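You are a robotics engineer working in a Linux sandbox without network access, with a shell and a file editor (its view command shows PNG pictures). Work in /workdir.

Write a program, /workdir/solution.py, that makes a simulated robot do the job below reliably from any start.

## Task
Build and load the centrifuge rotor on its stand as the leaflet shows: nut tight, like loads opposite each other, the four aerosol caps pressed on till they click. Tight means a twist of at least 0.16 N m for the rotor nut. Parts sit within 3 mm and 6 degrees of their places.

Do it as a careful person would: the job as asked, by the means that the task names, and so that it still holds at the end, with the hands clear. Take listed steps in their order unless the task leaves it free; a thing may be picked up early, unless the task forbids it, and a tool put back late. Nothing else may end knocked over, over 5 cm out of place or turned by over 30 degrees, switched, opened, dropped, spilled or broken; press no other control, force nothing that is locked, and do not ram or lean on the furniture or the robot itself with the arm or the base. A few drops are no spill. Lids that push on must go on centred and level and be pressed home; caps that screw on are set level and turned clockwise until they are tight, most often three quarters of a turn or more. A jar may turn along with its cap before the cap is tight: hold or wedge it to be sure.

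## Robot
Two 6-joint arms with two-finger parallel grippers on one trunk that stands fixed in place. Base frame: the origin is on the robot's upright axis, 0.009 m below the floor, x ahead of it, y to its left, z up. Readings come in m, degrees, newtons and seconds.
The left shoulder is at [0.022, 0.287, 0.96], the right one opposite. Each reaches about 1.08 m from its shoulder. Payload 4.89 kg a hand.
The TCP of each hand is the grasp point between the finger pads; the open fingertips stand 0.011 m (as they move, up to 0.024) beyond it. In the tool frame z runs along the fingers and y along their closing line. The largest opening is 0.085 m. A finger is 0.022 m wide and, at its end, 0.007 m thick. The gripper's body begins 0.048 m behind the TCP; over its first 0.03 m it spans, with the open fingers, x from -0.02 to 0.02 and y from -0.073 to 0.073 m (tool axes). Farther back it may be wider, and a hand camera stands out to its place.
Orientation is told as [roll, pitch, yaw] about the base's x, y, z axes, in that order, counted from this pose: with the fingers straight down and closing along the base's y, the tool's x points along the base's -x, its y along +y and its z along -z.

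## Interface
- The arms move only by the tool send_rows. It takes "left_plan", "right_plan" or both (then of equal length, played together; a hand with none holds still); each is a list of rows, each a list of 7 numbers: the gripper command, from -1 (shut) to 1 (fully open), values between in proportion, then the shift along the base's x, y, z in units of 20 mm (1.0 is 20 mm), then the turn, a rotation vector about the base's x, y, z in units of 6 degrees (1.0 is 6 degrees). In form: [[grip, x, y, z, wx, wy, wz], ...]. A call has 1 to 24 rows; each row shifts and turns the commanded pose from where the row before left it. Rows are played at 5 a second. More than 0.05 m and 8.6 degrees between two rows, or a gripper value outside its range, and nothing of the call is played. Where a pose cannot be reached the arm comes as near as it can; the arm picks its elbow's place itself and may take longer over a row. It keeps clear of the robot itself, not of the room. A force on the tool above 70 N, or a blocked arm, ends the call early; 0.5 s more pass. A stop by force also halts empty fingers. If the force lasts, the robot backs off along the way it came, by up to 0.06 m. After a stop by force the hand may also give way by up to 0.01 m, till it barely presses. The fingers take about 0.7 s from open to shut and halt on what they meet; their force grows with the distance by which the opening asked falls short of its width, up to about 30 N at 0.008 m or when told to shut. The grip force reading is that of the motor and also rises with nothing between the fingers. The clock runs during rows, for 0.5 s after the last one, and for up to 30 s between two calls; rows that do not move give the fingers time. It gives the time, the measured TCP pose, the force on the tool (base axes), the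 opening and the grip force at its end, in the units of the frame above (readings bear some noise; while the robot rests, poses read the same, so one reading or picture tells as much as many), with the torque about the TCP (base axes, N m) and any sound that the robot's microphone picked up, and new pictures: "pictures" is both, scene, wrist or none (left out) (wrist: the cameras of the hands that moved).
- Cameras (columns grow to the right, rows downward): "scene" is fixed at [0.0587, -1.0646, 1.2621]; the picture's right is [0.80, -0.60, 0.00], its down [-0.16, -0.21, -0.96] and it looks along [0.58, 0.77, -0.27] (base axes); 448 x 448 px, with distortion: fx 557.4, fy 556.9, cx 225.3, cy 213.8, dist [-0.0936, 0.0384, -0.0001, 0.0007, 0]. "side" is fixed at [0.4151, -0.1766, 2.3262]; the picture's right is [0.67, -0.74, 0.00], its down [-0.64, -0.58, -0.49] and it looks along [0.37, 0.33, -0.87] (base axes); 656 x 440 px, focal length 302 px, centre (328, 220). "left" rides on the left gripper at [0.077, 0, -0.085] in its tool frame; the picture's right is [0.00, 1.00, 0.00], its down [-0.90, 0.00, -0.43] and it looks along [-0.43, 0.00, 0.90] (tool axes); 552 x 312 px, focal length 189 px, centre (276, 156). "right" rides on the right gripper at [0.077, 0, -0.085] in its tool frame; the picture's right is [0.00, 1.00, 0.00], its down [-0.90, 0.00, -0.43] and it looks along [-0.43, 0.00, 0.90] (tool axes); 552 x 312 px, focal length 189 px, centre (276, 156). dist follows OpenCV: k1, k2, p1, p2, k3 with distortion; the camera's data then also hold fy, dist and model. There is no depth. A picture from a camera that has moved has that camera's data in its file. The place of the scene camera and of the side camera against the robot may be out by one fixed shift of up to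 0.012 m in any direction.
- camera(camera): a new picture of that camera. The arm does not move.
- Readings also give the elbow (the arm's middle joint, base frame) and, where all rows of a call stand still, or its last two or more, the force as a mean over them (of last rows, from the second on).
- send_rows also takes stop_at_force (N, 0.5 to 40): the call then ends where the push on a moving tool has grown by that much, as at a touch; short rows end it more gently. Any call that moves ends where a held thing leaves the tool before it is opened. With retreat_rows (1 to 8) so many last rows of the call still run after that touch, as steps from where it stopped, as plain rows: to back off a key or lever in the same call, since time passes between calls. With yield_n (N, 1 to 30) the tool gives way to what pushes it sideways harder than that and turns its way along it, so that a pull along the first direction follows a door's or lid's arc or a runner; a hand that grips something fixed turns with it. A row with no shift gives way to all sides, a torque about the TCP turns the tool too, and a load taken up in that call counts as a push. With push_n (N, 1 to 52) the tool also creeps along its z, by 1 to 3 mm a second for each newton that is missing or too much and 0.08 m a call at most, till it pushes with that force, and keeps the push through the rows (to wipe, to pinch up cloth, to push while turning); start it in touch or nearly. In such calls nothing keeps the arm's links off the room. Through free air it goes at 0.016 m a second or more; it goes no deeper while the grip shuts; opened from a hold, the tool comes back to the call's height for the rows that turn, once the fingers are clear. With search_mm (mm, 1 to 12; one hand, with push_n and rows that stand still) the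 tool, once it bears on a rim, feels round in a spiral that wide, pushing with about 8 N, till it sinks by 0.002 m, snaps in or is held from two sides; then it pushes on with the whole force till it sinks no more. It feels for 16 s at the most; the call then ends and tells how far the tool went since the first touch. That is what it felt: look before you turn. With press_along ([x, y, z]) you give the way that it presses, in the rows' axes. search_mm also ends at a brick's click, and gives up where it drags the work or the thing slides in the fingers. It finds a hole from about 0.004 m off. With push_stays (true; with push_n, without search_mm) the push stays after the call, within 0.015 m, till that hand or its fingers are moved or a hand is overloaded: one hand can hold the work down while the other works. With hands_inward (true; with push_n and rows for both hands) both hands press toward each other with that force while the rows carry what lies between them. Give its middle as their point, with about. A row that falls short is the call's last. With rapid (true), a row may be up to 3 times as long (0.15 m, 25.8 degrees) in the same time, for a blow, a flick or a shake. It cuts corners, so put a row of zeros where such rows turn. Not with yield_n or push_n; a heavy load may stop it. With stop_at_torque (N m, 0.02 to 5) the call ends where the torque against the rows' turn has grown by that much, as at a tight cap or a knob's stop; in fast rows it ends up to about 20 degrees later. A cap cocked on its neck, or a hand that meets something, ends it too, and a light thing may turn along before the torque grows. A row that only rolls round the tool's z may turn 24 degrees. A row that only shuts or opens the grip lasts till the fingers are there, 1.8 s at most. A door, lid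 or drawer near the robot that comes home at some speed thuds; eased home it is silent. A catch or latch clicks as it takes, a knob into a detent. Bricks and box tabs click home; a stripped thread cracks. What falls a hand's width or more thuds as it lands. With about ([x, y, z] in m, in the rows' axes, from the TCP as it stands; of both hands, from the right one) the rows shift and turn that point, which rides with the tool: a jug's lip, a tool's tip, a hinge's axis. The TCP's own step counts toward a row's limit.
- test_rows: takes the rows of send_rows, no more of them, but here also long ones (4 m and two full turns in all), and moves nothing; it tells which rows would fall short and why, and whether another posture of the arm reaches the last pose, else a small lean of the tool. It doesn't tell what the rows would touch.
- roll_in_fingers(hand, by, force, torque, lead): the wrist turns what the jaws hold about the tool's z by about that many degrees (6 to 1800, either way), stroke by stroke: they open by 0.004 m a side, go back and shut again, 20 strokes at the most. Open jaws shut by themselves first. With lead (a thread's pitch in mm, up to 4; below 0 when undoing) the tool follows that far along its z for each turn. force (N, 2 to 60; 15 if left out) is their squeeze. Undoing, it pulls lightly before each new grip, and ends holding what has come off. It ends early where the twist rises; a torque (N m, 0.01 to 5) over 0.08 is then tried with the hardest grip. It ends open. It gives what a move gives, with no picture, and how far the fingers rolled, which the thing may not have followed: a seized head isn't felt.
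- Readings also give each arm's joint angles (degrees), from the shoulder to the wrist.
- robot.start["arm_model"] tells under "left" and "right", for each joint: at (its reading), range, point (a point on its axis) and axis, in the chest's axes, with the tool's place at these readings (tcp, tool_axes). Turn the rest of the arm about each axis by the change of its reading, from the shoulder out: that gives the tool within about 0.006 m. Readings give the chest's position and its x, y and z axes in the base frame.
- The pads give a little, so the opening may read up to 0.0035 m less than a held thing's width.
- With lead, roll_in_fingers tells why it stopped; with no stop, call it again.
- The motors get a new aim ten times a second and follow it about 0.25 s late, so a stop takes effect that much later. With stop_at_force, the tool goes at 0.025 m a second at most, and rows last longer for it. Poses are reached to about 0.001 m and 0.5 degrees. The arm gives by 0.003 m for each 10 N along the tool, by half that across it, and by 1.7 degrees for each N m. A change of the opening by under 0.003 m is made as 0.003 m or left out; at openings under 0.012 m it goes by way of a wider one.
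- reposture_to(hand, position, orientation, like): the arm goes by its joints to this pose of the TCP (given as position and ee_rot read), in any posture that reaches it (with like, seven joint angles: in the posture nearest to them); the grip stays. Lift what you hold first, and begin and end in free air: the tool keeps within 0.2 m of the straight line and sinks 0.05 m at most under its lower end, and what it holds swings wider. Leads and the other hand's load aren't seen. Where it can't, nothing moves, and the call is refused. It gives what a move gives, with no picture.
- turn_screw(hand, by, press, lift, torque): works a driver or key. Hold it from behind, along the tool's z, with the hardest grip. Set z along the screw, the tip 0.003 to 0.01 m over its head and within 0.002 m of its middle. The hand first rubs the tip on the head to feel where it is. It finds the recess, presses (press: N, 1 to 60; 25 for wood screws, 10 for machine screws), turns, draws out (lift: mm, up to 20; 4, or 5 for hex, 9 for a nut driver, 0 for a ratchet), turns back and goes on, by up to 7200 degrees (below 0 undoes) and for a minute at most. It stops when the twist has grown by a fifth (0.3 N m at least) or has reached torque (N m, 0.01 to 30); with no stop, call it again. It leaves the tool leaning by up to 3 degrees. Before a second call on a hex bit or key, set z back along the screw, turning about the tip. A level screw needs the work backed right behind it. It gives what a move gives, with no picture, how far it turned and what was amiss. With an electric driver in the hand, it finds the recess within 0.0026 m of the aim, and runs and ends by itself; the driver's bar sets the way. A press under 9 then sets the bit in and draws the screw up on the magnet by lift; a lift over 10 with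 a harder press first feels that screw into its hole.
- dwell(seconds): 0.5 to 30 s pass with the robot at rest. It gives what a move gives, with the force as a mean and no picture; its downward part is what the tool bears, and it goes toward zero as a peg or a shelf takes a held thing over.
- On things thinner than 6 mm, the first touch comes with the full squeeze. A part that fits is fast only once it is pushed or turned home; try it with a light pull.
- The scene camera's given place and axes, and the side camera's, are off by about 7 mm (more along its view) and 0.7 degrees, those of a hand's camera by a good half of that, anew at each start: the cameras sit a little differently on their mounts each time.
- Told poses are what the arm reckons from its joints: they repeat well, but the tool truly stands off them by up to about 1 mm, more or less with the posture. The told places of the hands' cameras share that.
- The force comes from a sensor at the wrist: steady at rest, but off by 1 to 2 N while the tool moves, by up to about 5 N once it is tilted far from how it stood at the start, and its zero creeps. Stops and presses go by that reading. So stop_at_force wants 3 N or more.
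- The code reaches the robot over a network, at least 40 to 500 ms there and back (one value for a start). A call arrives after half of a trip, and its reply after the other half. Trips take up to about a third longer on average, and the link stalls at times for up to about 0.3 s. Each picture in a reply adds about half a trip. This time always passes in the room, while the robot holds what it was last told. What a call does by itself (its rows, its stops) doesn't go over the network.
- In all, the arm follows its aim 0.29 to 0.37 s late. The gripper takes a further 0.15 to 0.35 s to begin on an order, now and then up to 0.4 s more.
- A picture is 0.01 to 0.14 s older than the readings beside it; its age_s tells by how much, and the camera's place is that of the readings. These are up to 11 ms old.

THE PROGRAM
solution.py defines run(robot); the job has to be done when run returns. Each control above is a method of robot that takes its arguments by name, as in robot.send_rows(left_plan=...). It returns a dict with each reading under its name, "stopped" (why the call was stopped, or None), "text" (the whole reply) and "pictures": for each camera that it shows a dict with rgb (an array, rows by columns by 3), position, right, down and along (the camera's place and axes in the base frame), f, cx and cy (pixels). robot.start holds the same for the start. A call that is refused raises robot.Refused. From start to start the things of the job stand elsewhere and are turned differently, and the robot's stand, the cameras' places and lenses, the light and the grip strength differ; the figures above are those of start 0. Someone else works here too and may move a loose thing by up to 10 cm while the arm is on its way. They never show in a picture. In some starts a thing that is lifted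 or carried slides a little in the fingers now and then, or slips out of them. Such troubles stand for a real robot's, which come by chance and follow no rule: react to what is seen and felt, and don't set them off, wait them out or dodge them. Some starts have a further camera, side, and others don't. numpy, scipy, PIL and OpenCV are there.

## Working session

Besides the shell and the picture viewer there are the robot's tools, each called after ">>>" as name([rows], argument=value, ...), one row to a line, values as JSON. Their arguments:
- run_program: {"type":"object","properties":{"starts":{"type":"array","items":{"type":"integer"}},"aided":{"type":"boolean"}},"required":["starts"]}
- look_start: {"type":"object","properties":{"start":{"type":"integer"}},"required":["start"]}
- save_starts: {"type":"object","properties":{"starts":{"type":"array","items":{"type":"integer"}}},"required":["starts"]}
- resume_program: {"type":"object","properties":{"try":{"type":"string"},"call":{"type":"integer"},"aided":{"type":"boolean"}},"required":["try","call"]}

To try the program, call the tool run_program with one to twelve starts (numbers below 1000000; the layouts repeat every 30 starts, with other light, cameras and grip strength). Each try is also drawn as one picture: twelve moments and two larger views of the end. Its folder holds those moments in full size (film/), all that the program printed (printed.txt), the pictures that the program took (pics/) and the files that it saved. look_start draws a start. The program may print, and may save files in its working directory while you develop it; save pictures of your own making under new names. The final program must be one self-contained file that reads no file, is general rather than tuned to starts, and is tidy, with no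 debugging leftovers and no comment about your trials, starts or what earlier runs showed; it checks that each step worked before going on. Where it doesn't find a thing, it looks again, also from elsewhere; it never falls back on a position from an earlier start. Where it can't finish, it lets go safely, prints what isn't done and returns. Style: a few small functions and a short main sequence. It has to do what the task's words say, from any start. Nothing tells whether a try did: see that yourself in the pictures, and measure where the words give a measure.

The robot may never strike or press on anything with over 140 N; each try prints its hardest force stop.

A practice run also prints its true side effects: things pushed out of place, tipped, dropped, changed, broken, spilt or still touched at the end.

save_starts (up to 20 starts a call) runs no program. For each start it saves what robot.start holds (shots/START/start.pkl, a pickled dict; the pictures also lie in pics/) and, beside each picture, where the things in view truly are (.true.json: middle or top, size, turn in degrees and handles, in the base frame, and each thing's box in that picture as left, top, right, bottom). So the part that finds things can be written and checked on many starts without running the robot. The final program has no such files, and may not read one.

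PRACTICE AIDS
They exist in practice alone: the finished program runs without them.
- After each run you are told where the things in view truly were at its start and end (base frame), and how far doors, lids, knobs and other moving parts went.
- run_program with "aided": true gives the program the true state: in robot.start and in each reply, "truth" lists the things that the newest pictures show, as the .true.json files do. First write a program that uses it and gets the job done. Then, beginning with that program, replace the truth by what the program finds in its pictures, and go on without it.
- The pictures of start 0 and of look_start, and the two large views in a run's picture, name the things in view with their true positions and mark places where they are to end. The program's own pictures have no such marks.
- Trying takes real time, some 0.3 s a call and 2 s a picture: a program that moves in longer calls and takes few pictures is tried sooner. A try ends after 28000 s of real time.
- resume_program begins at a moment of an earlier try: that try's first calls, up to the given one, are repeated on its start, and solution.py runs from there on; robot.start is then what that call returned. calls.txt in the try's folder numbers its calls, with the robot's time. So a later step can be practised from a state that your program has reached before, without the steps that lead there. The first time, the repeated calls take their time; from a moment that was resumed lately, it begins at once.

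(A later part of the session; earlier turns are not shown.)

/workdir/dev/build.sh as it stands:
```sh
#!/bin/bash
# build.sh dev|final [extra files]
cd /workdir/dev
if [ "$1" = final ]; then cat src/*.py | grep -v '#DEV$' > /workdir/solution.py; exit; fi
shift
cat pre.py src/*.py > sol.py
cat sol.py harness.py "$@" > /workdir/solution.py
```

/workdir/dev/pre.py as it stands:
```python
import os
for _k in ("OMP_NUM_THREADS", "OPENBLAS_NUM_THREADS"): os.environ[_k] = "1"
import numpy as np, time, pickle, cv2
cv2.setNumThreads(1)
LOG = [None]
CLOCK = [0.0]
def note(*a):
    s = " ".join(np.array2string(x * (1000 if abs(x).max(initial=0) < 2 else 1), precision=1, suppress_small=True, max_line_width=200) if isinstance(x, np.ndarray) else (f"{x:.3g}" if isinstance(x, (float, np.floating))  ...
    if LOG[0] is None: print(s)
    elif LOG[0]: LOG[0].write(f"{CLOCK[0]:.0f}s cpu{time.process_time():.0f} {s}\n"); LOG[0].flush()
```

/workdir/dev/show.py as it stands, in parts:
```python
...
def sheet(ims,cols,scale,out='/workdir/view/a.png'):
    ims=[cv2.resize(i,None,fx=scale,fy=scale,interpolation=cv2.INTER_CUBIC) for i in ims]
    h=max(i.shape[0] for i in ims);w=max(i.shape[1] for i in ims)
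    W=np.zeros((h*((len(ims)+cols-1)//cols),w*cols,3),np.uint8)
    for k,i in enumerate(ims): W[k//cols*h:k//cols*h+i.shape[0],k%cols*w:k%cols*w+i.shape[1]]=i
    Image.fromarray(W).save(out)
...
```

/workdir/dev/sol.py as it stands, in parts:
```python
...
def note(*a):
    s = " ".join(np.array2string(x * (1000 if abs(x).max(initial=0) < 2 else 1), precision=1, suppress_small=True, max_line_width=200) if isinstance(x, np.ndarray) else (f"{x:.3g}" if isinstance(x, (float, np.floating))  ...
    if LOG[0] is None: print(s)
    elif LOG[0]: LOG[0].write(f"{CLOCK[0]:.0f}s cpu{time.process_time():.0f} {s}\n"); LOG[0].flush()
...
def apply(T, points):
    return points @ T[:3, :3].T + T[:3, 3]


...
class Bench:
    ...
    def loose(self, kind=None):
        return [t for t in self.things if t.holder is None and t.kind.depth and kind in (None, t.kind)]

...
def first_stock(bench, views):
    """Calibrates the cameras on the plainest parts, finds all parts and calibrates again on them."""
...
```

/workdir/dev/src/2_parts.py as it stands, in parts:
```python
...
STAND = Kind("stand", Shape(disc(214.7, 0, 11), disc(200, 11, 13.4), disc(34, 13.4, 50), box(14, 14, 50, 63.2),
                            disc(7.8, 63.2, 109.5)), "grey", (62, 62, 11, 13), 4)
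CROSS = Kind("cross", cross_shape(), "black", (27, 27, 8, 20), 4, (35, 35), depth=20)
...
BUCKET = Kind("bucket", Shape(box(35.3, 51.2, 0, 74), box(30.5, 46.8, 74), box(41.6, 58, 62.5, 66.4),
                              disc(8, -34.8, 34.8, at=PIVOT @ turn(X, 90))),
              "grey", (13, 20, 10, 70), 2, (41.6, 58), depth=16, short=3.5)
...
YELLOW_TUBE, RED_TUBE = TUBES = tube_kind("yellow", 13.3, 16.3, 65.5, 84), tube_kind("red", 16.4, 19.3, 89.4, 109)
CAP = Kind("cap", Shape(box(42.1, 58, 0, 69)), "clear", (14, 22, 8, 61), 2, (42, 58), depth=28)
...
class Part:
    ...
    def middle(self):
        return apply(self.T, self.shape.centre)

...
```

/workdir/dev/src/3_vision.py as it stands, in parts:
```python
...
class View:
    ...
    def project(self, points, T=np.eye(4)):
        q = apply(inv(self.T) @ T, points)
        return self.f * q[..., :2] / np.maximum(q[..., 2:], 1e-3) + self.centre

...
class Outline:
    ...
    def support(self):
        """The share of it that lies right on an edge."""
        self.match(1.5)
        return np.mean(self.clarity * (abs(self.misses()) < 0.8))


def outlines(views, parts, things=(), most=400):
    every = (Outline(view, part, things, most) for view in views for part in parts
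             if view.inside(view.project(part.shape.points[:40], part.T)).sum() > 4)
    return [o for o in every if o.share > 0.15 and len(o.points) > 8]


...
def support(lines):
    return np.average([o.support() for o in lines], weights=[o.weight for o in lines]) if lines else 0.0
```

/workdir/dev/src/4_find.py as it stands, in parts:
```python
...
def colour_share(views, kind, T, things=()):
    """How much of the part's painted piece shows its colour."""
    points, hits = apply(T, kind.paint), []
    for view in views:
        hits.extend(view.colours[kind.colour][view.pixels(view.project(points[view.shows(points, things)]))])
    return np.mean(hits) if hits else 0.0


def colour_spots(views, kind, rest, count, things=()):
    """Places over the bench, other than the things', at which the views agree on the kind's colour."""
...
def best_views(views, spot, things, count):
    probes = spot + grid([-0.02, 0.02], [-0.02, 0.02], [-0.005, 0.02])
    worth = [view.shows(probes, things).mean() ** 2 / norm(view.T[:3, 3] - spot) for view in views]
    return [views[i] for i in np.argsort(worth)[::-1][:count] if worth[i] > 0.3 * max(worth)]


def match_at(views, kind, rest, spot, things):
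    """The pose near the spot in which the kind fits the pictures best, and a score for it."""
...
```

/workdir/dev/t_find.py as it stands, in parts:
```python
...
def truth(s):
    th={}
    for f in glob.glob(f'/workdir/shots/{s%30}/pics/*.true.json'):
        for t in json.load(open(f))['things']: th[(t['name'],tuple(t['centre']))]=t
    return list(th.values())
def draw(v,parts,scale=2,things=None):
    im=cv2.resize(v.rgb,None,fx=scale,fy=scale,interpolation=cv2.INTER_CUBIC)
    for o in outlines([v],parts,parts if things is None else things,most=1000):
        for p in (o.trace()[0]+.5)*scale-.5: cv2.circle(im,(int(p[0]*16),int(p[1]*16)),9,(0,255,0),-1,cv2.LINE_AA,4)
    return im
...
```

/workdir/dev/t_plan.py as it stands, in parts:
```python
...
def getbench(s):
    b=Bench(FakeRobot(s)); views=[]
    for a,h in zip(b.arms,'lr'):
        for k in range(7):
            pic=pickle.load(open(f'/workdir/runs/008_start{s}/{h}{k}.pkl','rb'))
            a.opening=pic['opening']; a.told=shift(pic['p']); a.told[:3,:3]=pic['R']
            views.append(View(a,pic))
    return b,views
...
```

```bash
cd /workdir/dev/src; cat 6_*.py 7_*.py
```

```text
# ---------------------------------------------------------------- planning

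HOVER = 0.085
FINGER_PLAY = 0.011
Grasp = namedtuple("Grasp", "T width tilt")
Move = namedtuple("Move", "arm part grasp start goal final")


def raised(T, height):
    return shift(height * Z) @ T


@lru_cache(None)
def hand_balls(opening):
    """Centres (tool frame) and radii of balls that enclose the hand, with a margin."""
    tip, half = fingertip(opening) / MM, opening / 2 / MM
    one_side = [(grid([-11, -4, 4, 11], [half, half + 7.5], tip - np.array([0, 6, 12, 20, 30])), 0.8),
                (grid([-7, 7], [half + 10], tip - np.array([22, 32])), 6),
                (grid([-12, 0, 12], [half + 7, half + 18], [tip - 45]), 10),
                (grid([-12, 12], [half / 2 + 10, half / 2 + 26, half / 2 + 39], [tip / 2 - 52]), 12),
                (grid([-11, 11], [8, 25, 42, 58], [-58, -78]), 13)]
    body = [(grid([0], [0], [-108, -140, -175]), 44), (grid([0], [0], [-215, -262]), 56),
            (grid([82], [0], [-96]), 27), (grid([-42], [0], [-96]), 24)]
    groups = body + one_side + [(centres * [1, -1, 1], radius) for centres, radius in one_side]
    return np.concatenate([c for c, _ in groups]) * MM, np.concatenate([np.full(len(c), r) for c, r in groups]) * MM


def room_around(centres, radii, things):
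    """For rows of balls, how far (up to 3 cm) each row stays from the bench and the things."""
    room = np.minimum(centres[..., 2] - radii, 0.03)
    for thing in things:
        offset = centres - thing.middle
        near = dot(offset, offset) < (thing.shape.radius + radii + 0.03) ** 2
        if near.any():
            distance = thing.shape.distance(apply(inv(thing.T), centres[near]))
            room[near] = np.minimum(room[near], distance - np.broadcast_to(radii, near.shape)[near])
    return room.min(1)


def clearance(arm, poses, opening, things, held=None):
    """For each tool pose, how clear arm, hand and load are; -1 where out of reach."""
    q, room = arm.joints(poses), np.full(len(poses), -1.0)
    centres, radii = hand_balls(round(opening, 4))
    if held:
        load = apply(held.local, held.shape.points[:120])
        centres, radii = np.r_[centres, load], np.r_[radii, np.zeros(len(load))]
    reached = np.flatnonzero(~np.isnan(q[:, 0]))
    for i in (reached[k:k + 100] for k in range(0, len(reached), 100)):
        wrist = arm.links(q[i])[1]
        room[i] = room_around(np.concatenate([apply_each(poses[i], centres), wrist], 1),
                              np.r_[radii, np.full(wrist.shape[1], 0.06)], things)
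    return room


@lru_cache(None)
def grasps(kind):
    """Tool poses in the part's frame, at its top, middle and foot and with every lean about the closing line."""
    found = []
    yaws = range(0, 90, 15) if kind is CROSS else (0, 90) if kind.folds else (0,)
    for yaw, tilt in product(yaws, range(-170, 181, 10)):
        width = kind.widths[int(yaw == 0)]
        corner = 0.011 * (abs(np.cos(np.radians(tilt))) + abs(np.sin(np.radians(tilt))))
        holds = [(kind.height - kind.depth + corner, 0)] if abs(tilt) <= 70 else []
        if kind is not CROSS and abs(tilt) >= 40 and tilt % 20 == 0:
            holds += [(kind.height - 0.011 if kind in (BUCKET, *TUBES) else kind.height / 2, 0.005)]
        for height, back in holds:
            T = shift(height * Z) @ turn(Z, yaw) @ turn(Y, -tilt) @ DOWN
            found.append(Grasp(T @ shift((0.011 - back - fingertip(width)) * Z), width, tilt))
    return found


def symmetries(kind):
    return np.array([turn(Z, angle) for angle in range(0, 360, 360 // (kind.folds or 24))])


def hold_costs(arms, kind, poses, things):
    """For each pose of a part, arm and grasp: how awkward it is, and under which of the part's symmetries."""
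    every = grasps(kind)
    tools = np.array(poses)[:, None, None] @ symmetries(kind) @ np.array([g.T for g in every])[:, None]
    widths = np.broadcast_to(np.array([g.width for g in every])[:, None], tools.shape[:3])
    lean = np.degrees(np.arccos(np.clip(-tools[..., 2, 2], -1, 1)))
    level = (lean < 62) & (abs(tools[..., 2, 1]) < 0.3)
    costs = np.full((len(arms), *lean.shape), np.inf)
    for (cost, arm), width in product(zip(costs, arms), set(kind.widths)):
        able = level & (widths == width)
        able[able] = arm.reaches(raised(tools[able], HOVER))
        room, q = clearance(arm, tools[able], width + FINGER_PLAY, things), arm.joints(tools[able])
        strain = (lean[able] / 50) ** 2 + (q[:, 5] / 170) ** 6 + (16 / q[:, 2]) ** 2 + abs(q[:, 5]) / 600
        cost[able] = np.where(room > 0, strain + 0.001 / (abs(room) + 0.001), np.inf)
    return costs.min(3).transpose(1, 0, 2), costs.argmin(3).transpose(1, 0, 2)


def free_spots(bench, kind, things):
    """Roomy places among those the parts came from, handy for one arm, the other, and both."""
    cells = grid(BENCH_X[::3], BENCH_Y[::3], [0.01])
    cells = cells[[cv2.pointPolygonTest(bench.area, (x, y), True) > 0.01 for x, y, _ in cells]]
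    room = np.min([t.shape.distance(apply(inv(t.T), cells)) for t in things], 0)
    fits = room > kind.shape.radius + 0.008
    cells, room = cells[fits], np.minimum(room[fits], 0.11)
    stretch = [np.maximum(norm((cells - arm.shoulder)[:, :2], axis=1) - 0.78, 0) for arm in bench.arms]
    aside = 0.1 * norm(cells - bench.stand.middle, axis=1)
    best = {np.argmax(room - s - aside) for s in (*stretch, sum(stretch))} if len(cells) else ()
    return [cells[i] * [1, 1, 0] for i in best]


def plan_move(bench, part, goal, detours):
    """The cost of getting a part to its goal, and the first move: straight there, or to a place in between."""
    kind, things = part.kind, bench.others(part)
    poses = [part.T, raised(goal, kind.short)]
    if detours:
        rests = kind.rests[1:] if kind in TUBES else kind.rests[:3]
        poses += [shift(spot) @ turn(Z, yaw) @ rest for spot in free_spots(bench, kind, things) for rest in rests
                  for yaw in range(0, 360 if rest[2, 2] < 0.5 else 360 // (kind.folds or 360), 30)]
    costs, turns = hold_costs(bench.arms, kind, poses, things)
    flat = costs.reshape(len(poses), -1)
    legs = np.array([(row + flat).min(1) for row in flat]) + 3
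    onward = np.where(np.arange(len(poses)) == 1, 0, np.inf)
    for _ in range(3):
        onward = np.minimum(onward, (legs + onward).min(1))
    total = legs[0] + onward
    stop = 1 + total[1:].argmin()
    a, g = np.unravel_index((costs[0] + costs[stop]).argmin(), costs.shape[1:])
    start, end = (poses[i] @ symmetries(kind)[turns[i, a, g]] for i in (0, stop))
    return total[stop], Move(bench.arms[a], part, grasps(kind)[g], start, end, stop == 1)


def best_move(bench, parts, goal):
    for detours, worst in ((False, 7), (True, np.inf)):
        cost, move = min((plan_move(bench, part, goal, detours) for part in parts), key=lambda plan: plan[0])
        if cost < worst:
            note("plan", move.part.kind.name, cost, move.arm.name, move.grasp[1:], move.start[:3, 3], move.goal[:3, 3], move.final)  #DEV
            return move
    raise Trouble(f"no grasp gets a {parts[0].kind.name} to its place")


def lifted(arm, T, height):
    """The pose raised to a height, and drawn in as far as the arm needs to reach it."""
    inward = unit((arm.shoulder - T[:3, 3]) * [1, 1, 0])
    tries = np.array([shift(d * inward) @ raised(T, max(height - T[2, 3], 0)) for d in np.arange(0, 0.2, 0.004)])
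    return tries[arm.reaches(tries).argmax()]


def sweep(arm, A, B):
    """Poses from A to B with the joints turning evenly, one for each row."""
    qa, qb = arm.joints(np.array([A, B]))
    fine = arm.links(np.linspace(qa, qb, 9))[0]
    size = max(max(norm(move) / 0.038, norm(spin) / 8) for move, spin in map(gap, fine, fine[1:]))
    return arm.links(np.linspace(qa, qb, int(np.ceil(8 * size - 0.02)) + 1))[0][1:]


def route(arm, start, goal, opening, things, held=None):
    """The lowest way from start to goal that keeps well clear of the things."""
    start, end = lifted(arm, start, 0), lifted(arm, goal, 0)
    if not arm.reaches([start, end]).all():
        raise Trouble("a pose is out of reach")
    ends = clearance(arm, np.array([start, end]), opening, things, held)
    best, shortfall = None, 0.012
    for height in np.arange(min(start[2, 3], end[2, 3]), 0.42, 0.03):
        corners = [start, lifted(arm, start, height), lifted(arm, end, height), end]
        if arm.reaches(corners).all():
            way = np.concatenate([[start]] + [sweep(arm, A, B) for A, B in zip(corners, corners[1:])])
            q = arm.joints(way)
            dense = arm.links(np.concatenate([q[:-1] + t * np.diff(q, axis=0) for t in (0.33, 0.67)] + [q]))[0]
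            wanted = np.min([room + 0.15 * norm(dense[:, :3, 3] - T[:3, 3], axis=1) - 0.002
                             for room, T in zip(ends, (start, end))] + [np.full(len(dense), 0.018)], 0)
            room = clearance(arm, dense, opening, things, held)
            missing = (wanted - room).max() if room.min() > min(0, ends.min() - 0.001) else np.inf
            if missing < shortfall:
                best, shortfall = [*way[1:-1], goal], missing
            if shortfall <= 0:
                break
    if best is None:
        raise Trouble("there is no clear way for the arm")
    return best


def camera_pose(point, distance, elevation, azimuth, row=110):
    """The tool pose from which its camera sees the point in the given row of the picture."""
    slant = 25.5 + np.degrees(np.arctan((row - 156) / 189))
    sight = shift(point) @ turn(Z, azimuth) @ turn(Y, elevation - 90) @ shift(distance * Z)
    return sight @ turn(Y, slant) @ DOWN @ shift([-0.077, 0, 0.085])


# ---------------------------------------------------------------- keeping track of the bench

# x, y (mirrored for the right hand), distance, elevation and azimuth of the first looks
SURVEY = [(0.72, 0.35, 0.36, 88, 0), (0.80, 0.25, 0.32, 62, 70), (0.95, 0.38, 0.36, 60, 0),
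          (0.92, 0.22, 0.36, 55, -50), (0.80, 0.18, 0.32, 80, -110), (0.95, 0.08, 0.36, 58, -20),
          (0.72, 0.05, 0.34, 88, -15)]
WIDE = 0.085


class Bench:
    """The arms and all that is known about the things on the bench."""

    def __init__(self, robot):
        self.arms = [Arm(robot, "left"), Arm(robot, "right")]
        self.things, self.stand, self.area = [], None, None

    def others(self, *parts):
        return [t for t in self.things if t not in parts]

    def loose(self, kind=None):
        return [t for t in self.things if t.holder is None and t.kind.depth and kind in (None, t.kind)]

    def carried_by(self, holder):
        return [p for t in self.things if t.holder is holder for p in (t, *self.carried_by(t))]


def travel(bench, arm, goal, first=()):
    """Takes the hand, by way of the first poses, over everything to the goal; the other hand makes room."""
    for other in bench.arms:
        if other is not arm:
            park(bench, other)
    fly(bench, arm, goal, first)


def fly(bench, arm, goal, first=()):
    held = next(iter(bench.carried_by(arm)), None)
    opening = arm.opening if held else max(arm.opening, (arm.grip + 1) * WIDE / 2)
    way = route(arm, first[-1] if first else arm.T, goal, opening, bench.others(held), held)
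    if not arm.follow([*first, *way]):
        raise Trouble(f"the {arm.name} arm was stopped on its way: {arm.reply['stopped']}")


def park(bench, arm):
    home = shift(np.array([0.48, 0.52, 0.33]) * arm.mirror) @ DOWN
    if norm(gap(arm.T, home)[0]) > 0.01:
        fly(bench, arm, home)


def look_around(bench, arm):
    views = []
    arm.set_opening(WIDE)
    for x, y, distance, elevation, azimuth in SURVEY:
        travel(bench, arm, camera_pose([x, y, 0.02] * arm.mirror, distance, elevation, azimuth * arm.mirror[1]))
        views.append(arm.look())
    return views


def look_at(bench, point, distance, elevation, aside=0):
    """A picture of the point by the nearer hand, from as close to the given direction as it can get."""
    arm = min(bench.arms, key=lambda a: norm(point - a.shoulder) + 0.2 * norm(point - a.T[:3, 3]))
    dx, dy, _ = point - arm.shoulder
    changes = sorted(product((0, 0.03, 0.06, 0.1, 0.15), (0, 10, -10, -20, -30), (0, 20, -20, 40, -40)),
                     key=lambda c: c[0] / 0.003 + abs(c[1]) + abs(c[2]) / 2)
    poses = np.array([camera_pose(point, distance + d, elevation + e, np.degrees(np.arctan2(dy, dx)) + aside + a, 95)
                      for d, e, a in changes])
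    clear = clearance(arm, poses, WIDE, bench.things) > 0.015
    if not clear.any():
        raise Trouble("no hand can get a look at a place")
    arm.set_opening(WIDE)
    travel(bench, arm, poses[clear.argmax()])
    return arm.look()


def rack_under(tubes):
    feet = np.array([tube.T[:3, 3] for tube in tubes]) * [1, 1, 0]
    dx, dy, _ = np.linalg.svd(feet - feet.mean(0))[2][0]
    return Part(RACK, shift(feet.mean(0)) @ turn(Z, np.degrees(np.arctan2(dy, dx))))


def take_stock(bench, views, usual=True):
    """Adds the missing parts that the views show, and returns the kinds that are still missing."""
    missing = []
    for kind, count in STOCK.items():
        for _ in range(count - sum(t.kind is kind for t in bench.things)):
            part = find(views, kind, kind.rests[:1] if usual else kind.rests, bench.things)
            if not part:
                missing.append(kind)
                break
            bench.things.append(part)
            tubes = [t for t in bench.things if t.kind in TUBES]
            if len(tubes) == 6 and not any(t.kind is RACK for t in bench.things):
                bench.things.append(rack_under(tubes))
    return missing


def first_stock(bench, views):
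    """Calibrates the cameras on the plainest parts, finds all parts and calibrates again on them."""
    marks = [rough_match(views, kind, spot) for kind in (STAND, CROSS, *ADAPTERS)
             for spot in colour_spots(views, kind, kind.upright, STOCK[kind])]
    calibrate(bench.arms, views, marks, (14, 8, 4, 3))
    calibrate(bench.arms, views, marks, (3, 2))
    for view in views:
        del view.unblocked
    missing = take_stock(bench, views)
    quality = calibrate(bench.arms, views, [t for t in bench.things if t.kind in (STAND, CROSS, *ADAPTERS)], (3, 2, 1.5))
    note("calibrated", quality, *[x for a in bench.arms for x in (a.mount[:3, 3], a.origin)], [k.name for k in missing])  #DEV
    for cap in bench.loose(CAP):
        if mouth_evidence(views, cap, bench.things) < 0:
            flip(cap)
    bench.stand = next((t for t in bench.things if t.kind is STAND), None)
    bench.area = cv2.convexHull(np.array([t.middle[:2] for t in bench.things], np.float32))
    return missing
```

View /workdir/start0/pics/000_scene.png

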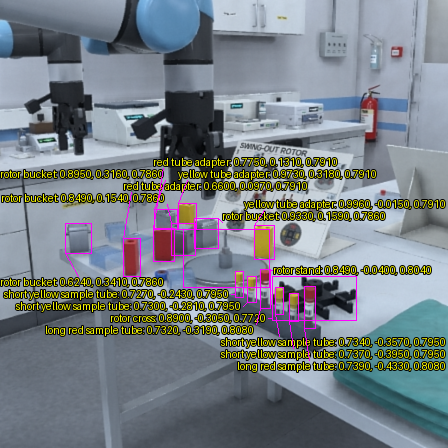

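```bash
cd /workdir/dev; cat t_find.py t_plan.py show.py t2.py; ls ../runs/*/ | head -120
```

```text
from sol import *
import sol, sys, json, glob
from show import sheet
class FakeArm:
    def __init__(s): s.mount=np.eye(4); s.origin=np.array([0,0,0.74])
def truth(s):
    th={}
    for f in glob.glob(f'/workdir/shots/{s%30}/pics/*.true.json'):
        for t in json.load(open(f))['things']: th[(t['name'],tuple(t['centre']))]=t
    return list(th.values())
def draw(v,parts,scale=2,things=None):
    im=cv2.resize(v.rgb,None,fx=scale,fy=scale,interpolation=cv2.INTER_CUBIC)
    for o in outlines([v],parts,parts if things is None else things,most=1000):
        for p in (o.trace()[0]+.5)*scale-.5: cv2.circle(im,(int(p[0]*16),int(p[1]*16)),9,(0,255,0),-1,cv2.LINE_AA,4)
    return im
def loadviews(s):
    arms=[FakeArm(),FakeArm()]; views=[]
    for a,h in zip(arms,'lr'):
        for k in range(7):
            pic=pickle.load(open(f'/workdir/runs/008_start{s}/{h}{k}.pkl','rb'))
            a.opening=pic['opening']; a.told=shift(pic['p']); a.told[:3,:3]=pic['R']
            views.append(View(a,pic))
    return arms,views
if __name__=='__main__':
  for s in map(int,sys.argv[1:]):
    arms,views=loadviews(s); t0=time.process_time()
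    marks=[rough_match(views,k,spot) for k in (STAND,CROSS,*ADAPTERS) for spot in colour_spots(views,k,k.upright,STOCK[k])]
    t1=time.process_time()
    sup=calibrate(arms,views,marks,(14,8,4,3)); sup2=calibrate(arms,views,marks,(3,2,1.5))
    note('==',s,'sup',sup,sup2,'t',t1-t0,time.process_time()-t1,truth(s)[0]['foot_top_z'][0])
    for a in arms: note(gap(np.eye(4),a.mount)[0],list(gap(np.eye(4),a.mount)[1].round(2).tolist()),a.origin)
    things=[]; sc=[]
    sol.note=lambda *a: sc.append(a[2] if a[0]=='match' else a[1].round(2))
    for k,n in STOCK.items():
        t0=time.process_time(); sc.clear()
        f=find(views,k,k.rests[:1],n,things); things+=f; err=[]
        for p in f:
            if k is CAP: mouth_evidence(views,p,things)
            elif k is not NUT:
                t=min(truth(s),key=lambda t:norm(t['centre'][:2]-p.middle[:2])); per=360/k.folds if k.folds else 1e-6
                err.append('%.1f/%.0f'%(1000*norm(t['centre'][:2]-p.middle[:2]),(np.degrees(np.arctan2(p.T[1,0],p.T[0,0]))-t['yaw']+per/2)%per-per/2))
        print(' ',k.name,len(f),'' if len(f)==n else 'MISSING','t%.1f'%(time.process_time()-t0),*sc[:n+2],*(sc[-4:] if k is CAP else []),'|',*err)
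from t_find import *
class FakeRobot:
    def __init__(s,k): s.start=pickle.load(open(f'/workdir/shots/{k}/start.pkl','rb'))
def getbench(s):
    b=Bench(FakeRobot(s)); views=[]
    for a,h in zip(b.arms,'lr'):
        for k in range(7):
            pic=pickle.load(open(f'/workdir/runs/008_start{s}/{h}{k}.pkl','rb'))
            a.opening=pic['opening']; a.told=shift(pic['p']); a.told[:3,:3]=pic['R']
            views.append(View(a,pic))
    return b,views
if __name__=='__main__':
  for s in map(int,sys.argv[1:]):
    b,views=getbench(s); t0=time.process_time(); sc=[]
    sol.note=lambda *a: sc.append(a[1][:1]+a[1][-2:]+str(a[2]) if a[0]=='match' else a[1].round(2)) if a[0]!='calibrated' else note(*a)
    first_stock(b,views); print(s,'t',round(time.process_time()-t0,1),*sc)
    err=[]
    for p in b.things:
        if p.kind not in (NUT,CAP,RACK):
            t=min(truth(s),key=lambda t:norm(t['centre'][:2]-p.middle[:2])); err.append('%.1f'%(1000*norm(t['centre'][:2]-p.middle[:2])))
    print('  err',*err)
    for a in b.arms: a.robot=None; a.reply=None
    pickle.dump(([(t.kind.name,t.T) for t in b.things],b.arms,b.area),open(f'bench{s}.pkl','wb'))
    a=b.arms[s%2]; q=np.array([[10,30,60,120,70,40.],[-20,50,30,100,120,-140]]); assert abs(a.joints(a.links(q)[0])-q).max()<1e-6
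import sys,pickle,numpy as np,cv2
from PIL import Image
def sheet(ims,cols,scale,out='/workdir/view/a.png'):
    ims=[cv2.resize(i,None,fx=scale,fy=scale,interpolation=cv2.INTER_CUBIC) for i in ims]
    h=max(i.shape[0] for i in ims);w=max(i.shape[1] for i in ims)
    W=np.zeros((h*((len(ims)+cols-1)//cols),w*cols,3),np.uint8)
    for k,i in enumerate(ims): W[k//cols*h:k//cols*h+i.shape[0],k%cols*w:k%cols*w+i.shape[1]]=i
    Image.fromarray(W).save(out)
if __name__=='__main__':
    run,cols,scale,crop=sys.argv[1],int(sys.argv[2]),float(sys.argv[3]),eval(sys.argv[4])
    ims=[]
    for n in sys.argv[5:]:
        g=1.0
        if ':' in n: n,g=n.split(':');g=float(g)
        im=pickle.load(open(f'{run}/{n}.pkl','rb'))['rgb'] if not n.endswith('png') else np.array(Image.open(f'{run}/{n}').convert('RGB'))
        im=(255*(im/255.)**g).astype(np.uint8)
        ims.append(im[crop[1]:crop[3],crop[0]:crop[2]])
    sheet(ims,cols,scale)
from t_find import *
ims=[]
for s,k in [(3,6),(6,6),(1,0),(8,6)]:
    arms,views=loadviews(s); v=views[k]
    o=np.full(v.rgb.shape,255,np.uint8)
    for c,col in dict(grey=(150,150,150),black=(0,0,0),clear=(120,200,255),blue=(0,0,255),red=(255,0,0),yellow=(255,220,0)).items(): o[v.colours[c]]=col
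    o[~v.unblocked]=(0,120,0)
    br=np.clip((v.tint[...,2]-v.tint[...,0])*300+40,0,255).astype(np.uint8)
    ims+=[v.rgb,o,cv2.applyColorMap(br,cv2.COLORMAP_TURBO)[...,::-1]]
sheet(ims,3,1)
../runs/003_start3/:
pics

../runs/004_start0/:
buck1.pkl
buck2.pkl
calls.txt
cap1.pkl
cap2.pkl
cross1.pkl
cross2.pkl
film
film.png
leaf1.pkl
leaf2.pkl
leaf3.pkl
nut1.pkl
pics
printed.txt
solution.py
stand1.pkl
stand2.pkl
tubes.pkl

../runs/005_start0/:
B11.pkl
B12.pkl
B13.pkl
C10.pkl
C7.pkl
C8.pkl
C9.pkl
G0.pkl
G1.pkl
G2.pkl
G3.pkl
G4.pkl
L0.pkl
L1.pkl
L2.pkl
L3.pkl
L4.pkl
L5.pkl
L6.pkl
R0.pkl
R1.pkl
R2.pkl
R3.pkl
R4.pkl
calls.txt
cross3.pkl
cross4.pkl
film
film.png
half.pkl
nut2.pkl
pics
printed.txt
red.pkl
shut.pkl
solution.py
stand3.pkl
tubes2.pkl
yel.pkl

../runs/006_start0/:
calls.txt
film
film.png
held.pkl
nutover.pkl
nutted.pkl
over.pkl
pics
placed.pkl
printed.txt
solution.py
under.pkl

../runs/007_start0/:
calls.txt
film
film.png
pics
printed.txt
solution.py

../runs/008_start1/:
calls.txt
film
film.png
l0.pkl
l1.pkl
l2.pkl
l3.pkl
l4.pkl
l5.pkl
l6.pkl
pics
printed.txt
r0.pkl
r1.pkl
r2.pkl
r3.pkl
r4.pkl
r5.pkl
r6.pkl
solution.py

../runs/008_start24/:
calls.txt
film
film.png
l0.pkl
l1.pkl
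l2.pkl
l3.pkl
l4.pkl
l5.pkl
l6.pkl
```

```bash
cd /workdir/dev; ./build.sh dev; cat > t3.py <<'E'
from t_plan import *
s=int(sys.argv[1]); b,views=getbench(s); sol.note=lambda *a: None
print([k.name for k in first_stock(b,views)])
sheet([draw(views[int(i)],b.things,scale=1.5) for i in sys.argv[2:]],2,1)
E
python t3.py 8 0 2 3 6 7 13
```

```text
['stand', 'yellow tube', 'cap']
```

View /workdir/view/a.png

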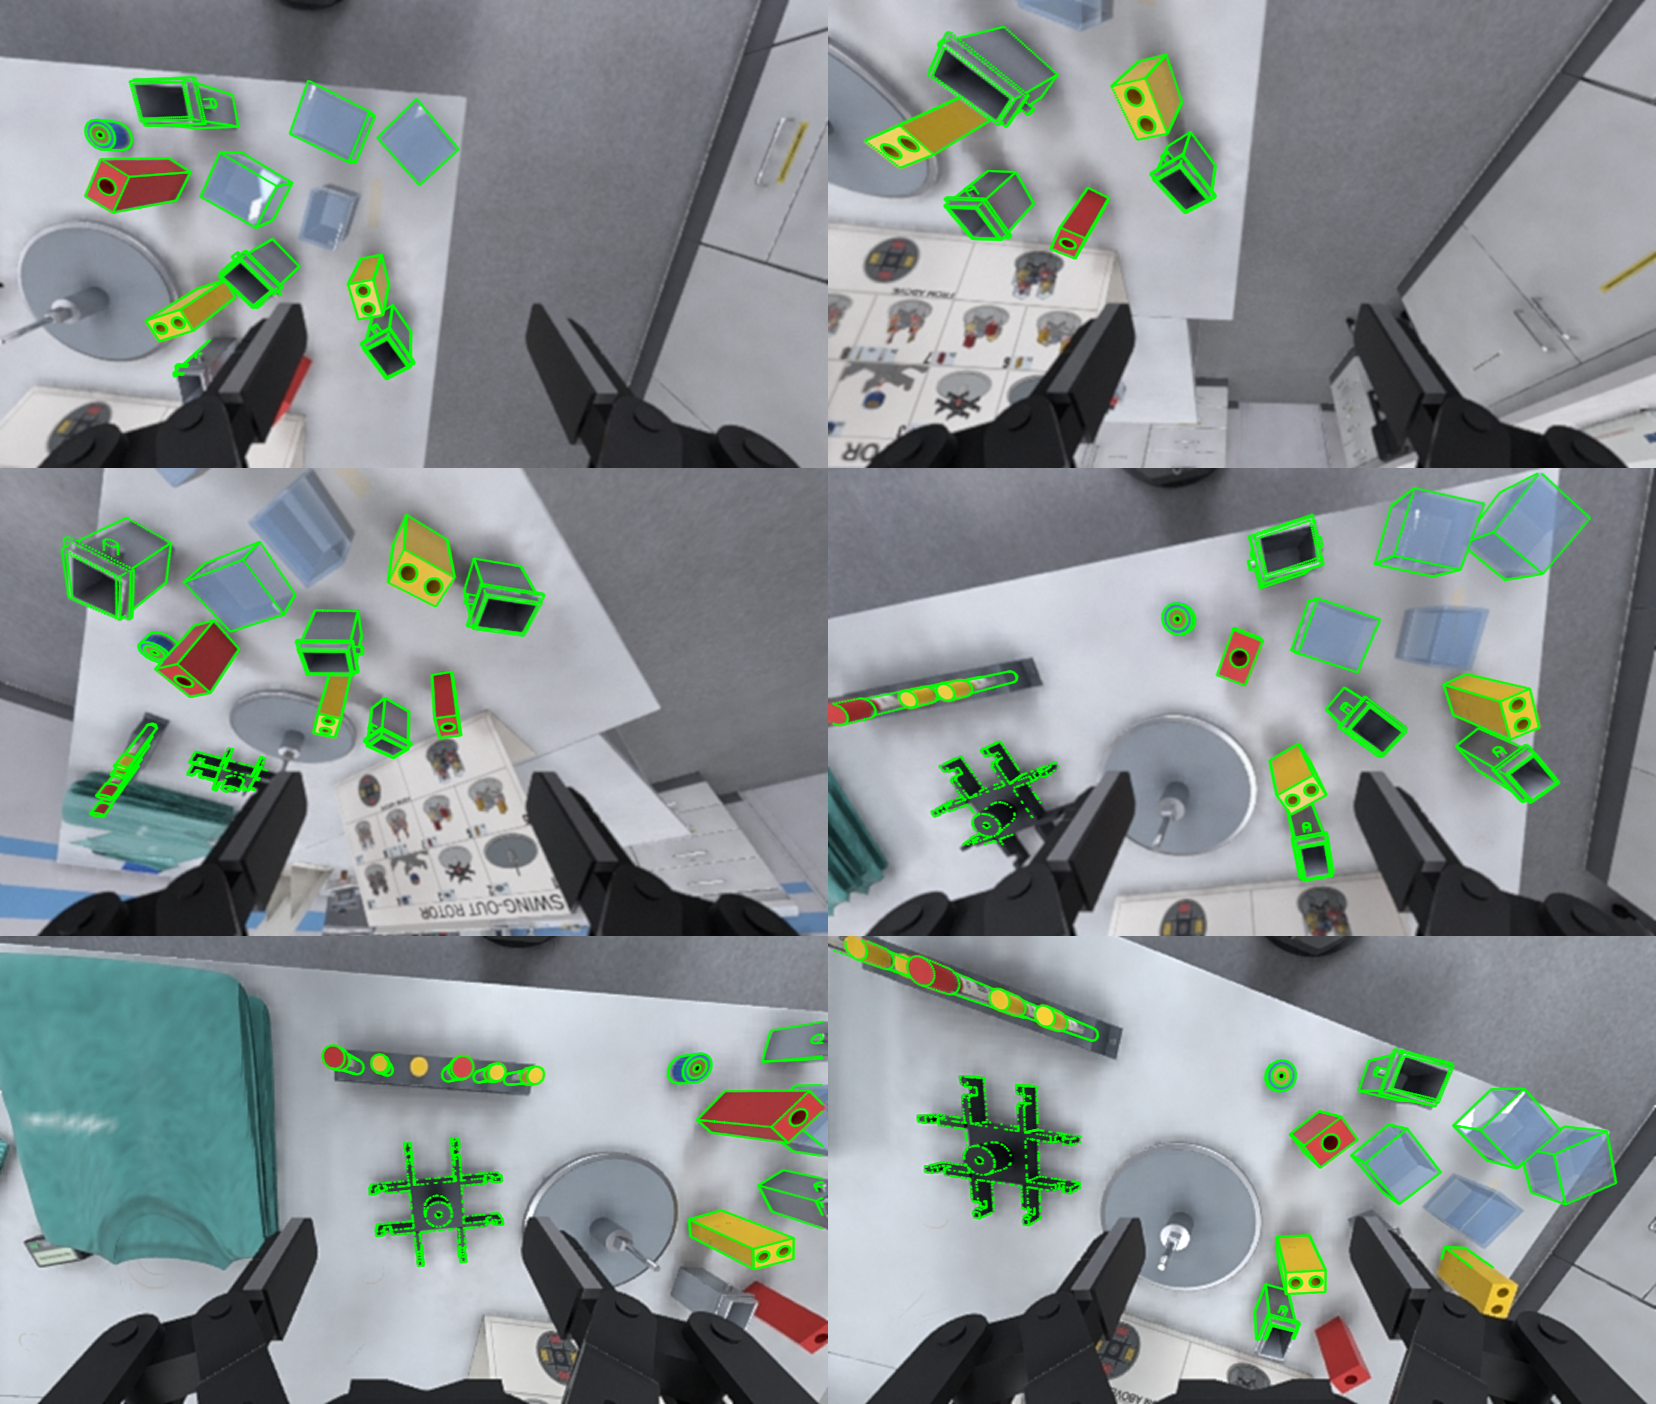

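```bash
cd /workdir/dev; cat > t4.py <<'E'
from t_plan import *
import collections
d=collections.defaultdict(list)
for s in range(30):
    for t in truth(s): d[t['name']].append((s,tuple(t['size'])))
for k,v in d.items():
    c=collections.Counter(x[1] for x in v); print(k,len(v),c.most_common(6))
print(truth(8)[0])
E
python t4.py; python show.py ../runs/008_start8 3 4 "(170,0,300,180)" l0 l1 l3 >/dev/null; cp ../view/a.png ../view/b.png; python t3.py 1 0 1 3 6
```

```text
rotor stand 30 [((0.216, 0.216, 0.11), 30)]
rotor cross 30 [((0.176, 0.176, 0.046), 30)]
rotor bucket 120 [((0.042, 0.07, 0.074), 120)]
yellow tube adapter 60 [((0.029, 0.045, 0.083), 60)]
short yellow sample tube 120 [((0.017, 0.017, 0.084), 120)]
red tube adapter 60 [((0.029, 0.045, 0.083), 60)]
long red sample tube 60 [((0.02, 0.02, 0.109), 60)]
{'name': 'rotor stand', 'centre': [0.897, -0.088, 0.793], 'size': [0.216, 0.216, 0.11], 'yaw': -98.0, 'tilt': 0, 'foot_top_z': [0.738, 0.848], 'box': [191, 205, 248, 276]}
['yellow tube', 'cap']
```

View /workdir/view/a.png

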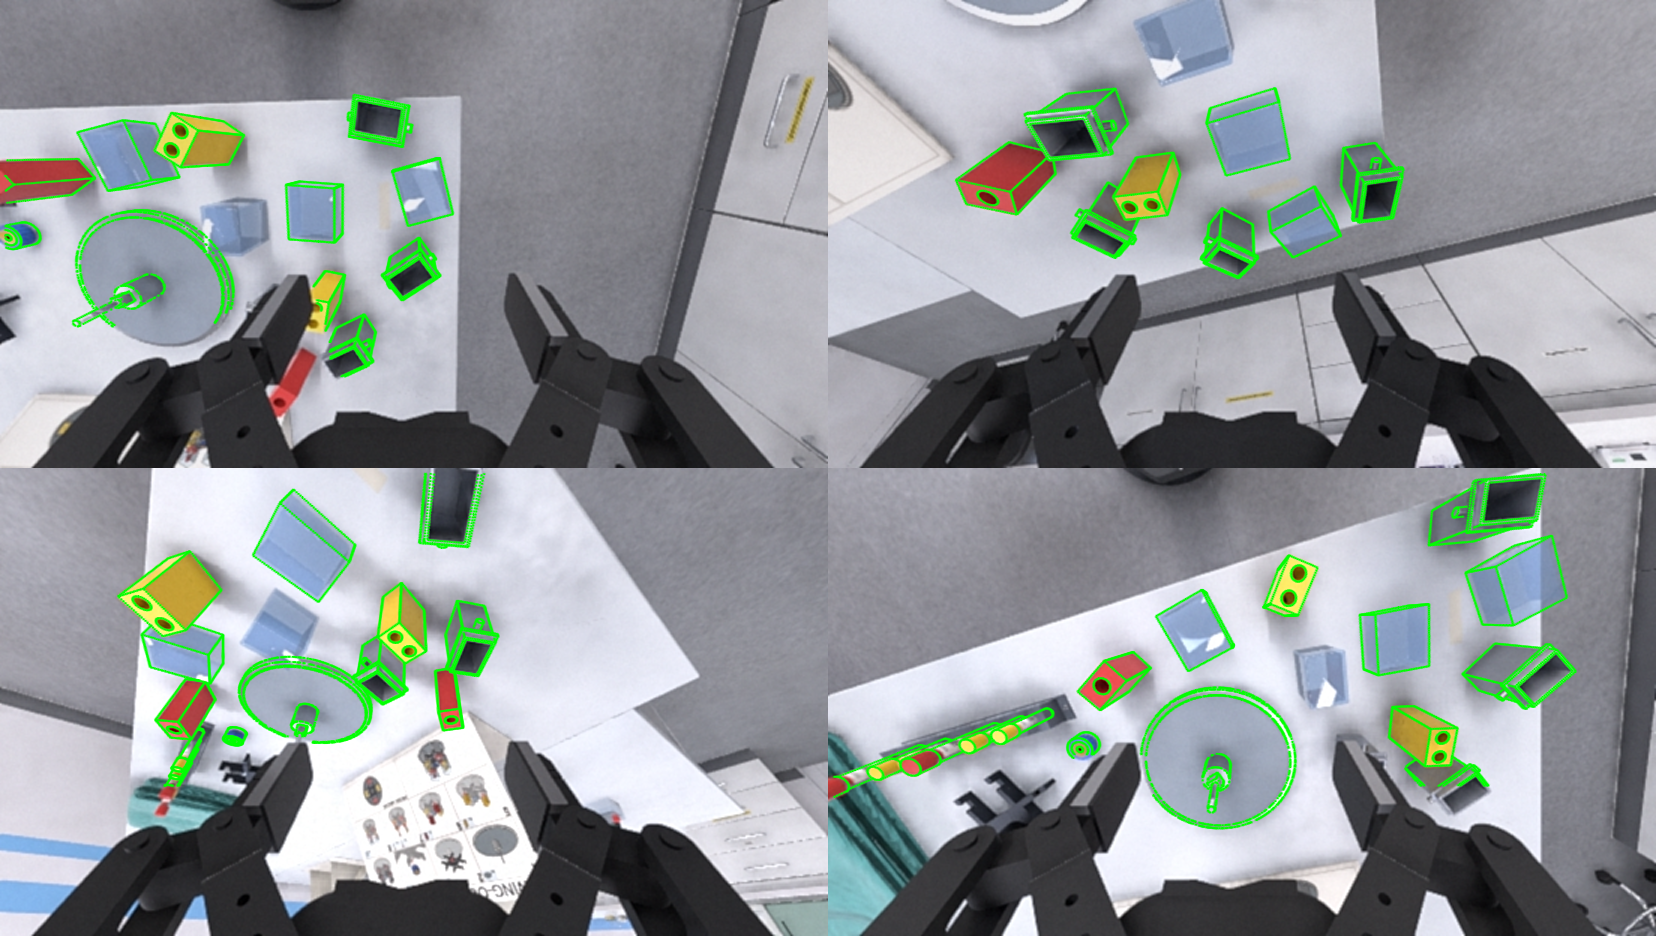

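```bash
cd /workdir/dev; cat > t5.py <<'E'
from t_plan import *
for s in (1,6,8,9,3):
    b,views=getbench(s); sol.note=lambda *a: None
    first_stock(b,views); print('==',s)
    if len(b.loose(CAP))<4:
      for i,rest in enumerate(CAP.rests):
        for spot in colour_spots(views,CAP,rest,2,b.things):
            sc,p=match_at(views,CAP,rest,spot,b.things); note(i,sc,spot,p.middle)
    t=[t for t in truth(s) if t['name']=='rotor stand'][0]; print(t['centre'])
    for spot in colour_spots(views,STAND,STAND.upright,3):
        sc,p=match_at(views,STAND,STAND.upright,spot,[]); vs=best_views(views,spot,[],4)
        note('stand',sc,spot,p.middle,support(outlines(vs,[p])),colour_share(vs,STAND,p.T))
    for t in truth(s):
        if min(norm(t['centre'][:2]-p.middle[:2]) for p in b.things)>0.005:
            k={'rotor bucket':BUCKET,'short yellow sample tube':YELLOW_TUBE,'rotor stand':STAND,'rotor cross':CROSS}[t['name']]
            sp=colour_spots(views,k,k.upright,30,b.things); d=norm(sp[:,:2]-t['centre'][:2],axis=1)
            spot=np.r_[t['centre'][:2],apply(k.upright,k.paint)[:,2].mean()]
            sc,p=match_at(views,k,k.upright,spot,b.things); vs=best_views(views,spot,b.things,4)
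            note('missed',t['name'],t['centre'],'spots',len(sp),d.argmin() if len(d) else -1,d.min(initial=9),'score',sc,support(outlines(vs,[p],b.things)),colour_share(vs,k,p.T,b.things))
E
python t5.py
```

```text
== 1
0 0.326 [795.  125.   21.1] [800.8 122.1  21.1]
0 0.138 [ 905.  -325.    21.1] [ 898.7 -340.3   21.1]
1 0.777 [795.  130.   34.5] [795.8 127.6  34.5]
1 0.286 [ 895.  -325.    34.5] [ 899.5 -343.4   34.5]
2 0.504 [795. 125.  29.] [801.2 126.9  29. ]
2 0.222 [ 900. -320.   29.] [ 909.3 -330.3   29. ]
[0.889, -0.026, 0.793]
stand 0.734 [875. -30.  12.] [889.2 -27.   54.8] 0.734 1
stand 0.129 [ 905. -340.   12.] [ 912.4 -340.    54.8] 0.132 0.696
stand 0.0815 [1045.  480.   12.] [1044.3  495.1   54.8] 0.0815 1
missed short yellow sample tube [0.76, -0.338, 0.784] spots 1 0 0.002 score 0.707 0.707 0.953
== 6
0 0.33 [775.  215.   21.1] [759.3 218.9  21.1]
1 0.821 [775.  215.   34.5] [766.5 212.9  34.5]
2 0.505 [775. 215.  29.] [761.  212.3  29. ]
[0.956, 0.03, 0.785]
stand 0.861 [940.  30.  12.] [955.8  30.2  54.8] 0.861 1
stand 0.0692 [ 960. -240.   12.] [ 964.4 -239.7   54.8] 0.133 0.37
stand 0.0892 [610. -50.  12.] [611.2 -48.2  54.8] 0.0892 0.879
== 8
0 0.169 [775.  250.   21.1] [773.4 260.5  21.1]
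1 0.727 [775.  250.   34.5] [775.4 251.2  34.5]
2 0.367 [775. 250.  29.] [770.4 252.8  29. ]
[0.897, -0.088, 0.793]
stand 0.359 [875. -90.  12.] [888.5 -89.1  54.8] 0.359 0.971
stand 0.109 [ 860. -320.   12.] [ 867.5 -316.1   54.8] 0.131 0.594
stand 0.125 [590. 120.  12.] [597.3 130.2  54.8] 0.125 0.844
missed rotor stand [0.897, -0.088, 0.793] spots 16 0 0.0231 score 0.749 0.749 0.941
missed short yellow sample tube [0.687, -0.347, 0.784] spots 1 0 0.00283 score 0.765 0.765 0.892
== 9
[0.924, 0.131, 0.796]
stand 0.0432 [ 975. -165.   12.] [ 976.8 -169.4   54.8] 0.104 0.296
stand 0.328 [900. 125.  12.] [918.4 129.   54.8] 0.328 1
stand 0.0474 [595. 100.  12.] [583.  104.2  54.8] 0.0474 0.846
missed rotor stand [0.924, 0.131, 0.796] spots 13 0 0.024 score 0.615 0.615 1
missed rotor bucket [0.941, 0.451, 0.778] spots 30 23 0.022 score 0.624 0.624 0.851
== 3
[0.883, 0.209, 0.801]
stand 0.155 [940. -45.  12.] [944.2 -43.8  54.8] 0.169 0.657
stand 0.792 [870. 205.  12.] [883.  208.5  54.8] 0.792 0.97
stand 0.115 [ 610. -125.   12.] [ 591.1 -117.2   54.8] 0.115 1
missed rotor bucket [0.659, 0.563, 0.784] spots 30 13 0.0238 score 0.819 0.819 1
missed rotor bucket [1.105, 0.569, 0.784] spots 30 0 0.0417 score 0.741 0.741 0.975
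```

```bash
cd /workdir/dev; cat > t6.py <<'E'
from t_plan import *
ims=[]
for s,p in ((1,[.7958,.1276,.0345]),(6,[.7665,.2129,.0345]),(8,[.7754,.2512,.0345])):
    b,views=getbench(s); p=np.array(p)
    for v in best_views(views,p,(),5):
        u,w=v.project(p).astype(int); im=np.pad(v.rgb,((50,50),(50,50),(0,0)))[w:w+100,u:u+100]
        ims.append(np.clip((im.astype(float)-np.percentile(im[30:70,30:70],2)+15)*2.2,0,255).astype(np.uint8))
sheet(ims,5,3)
E
python t6.py
```

```text
(no output)
```

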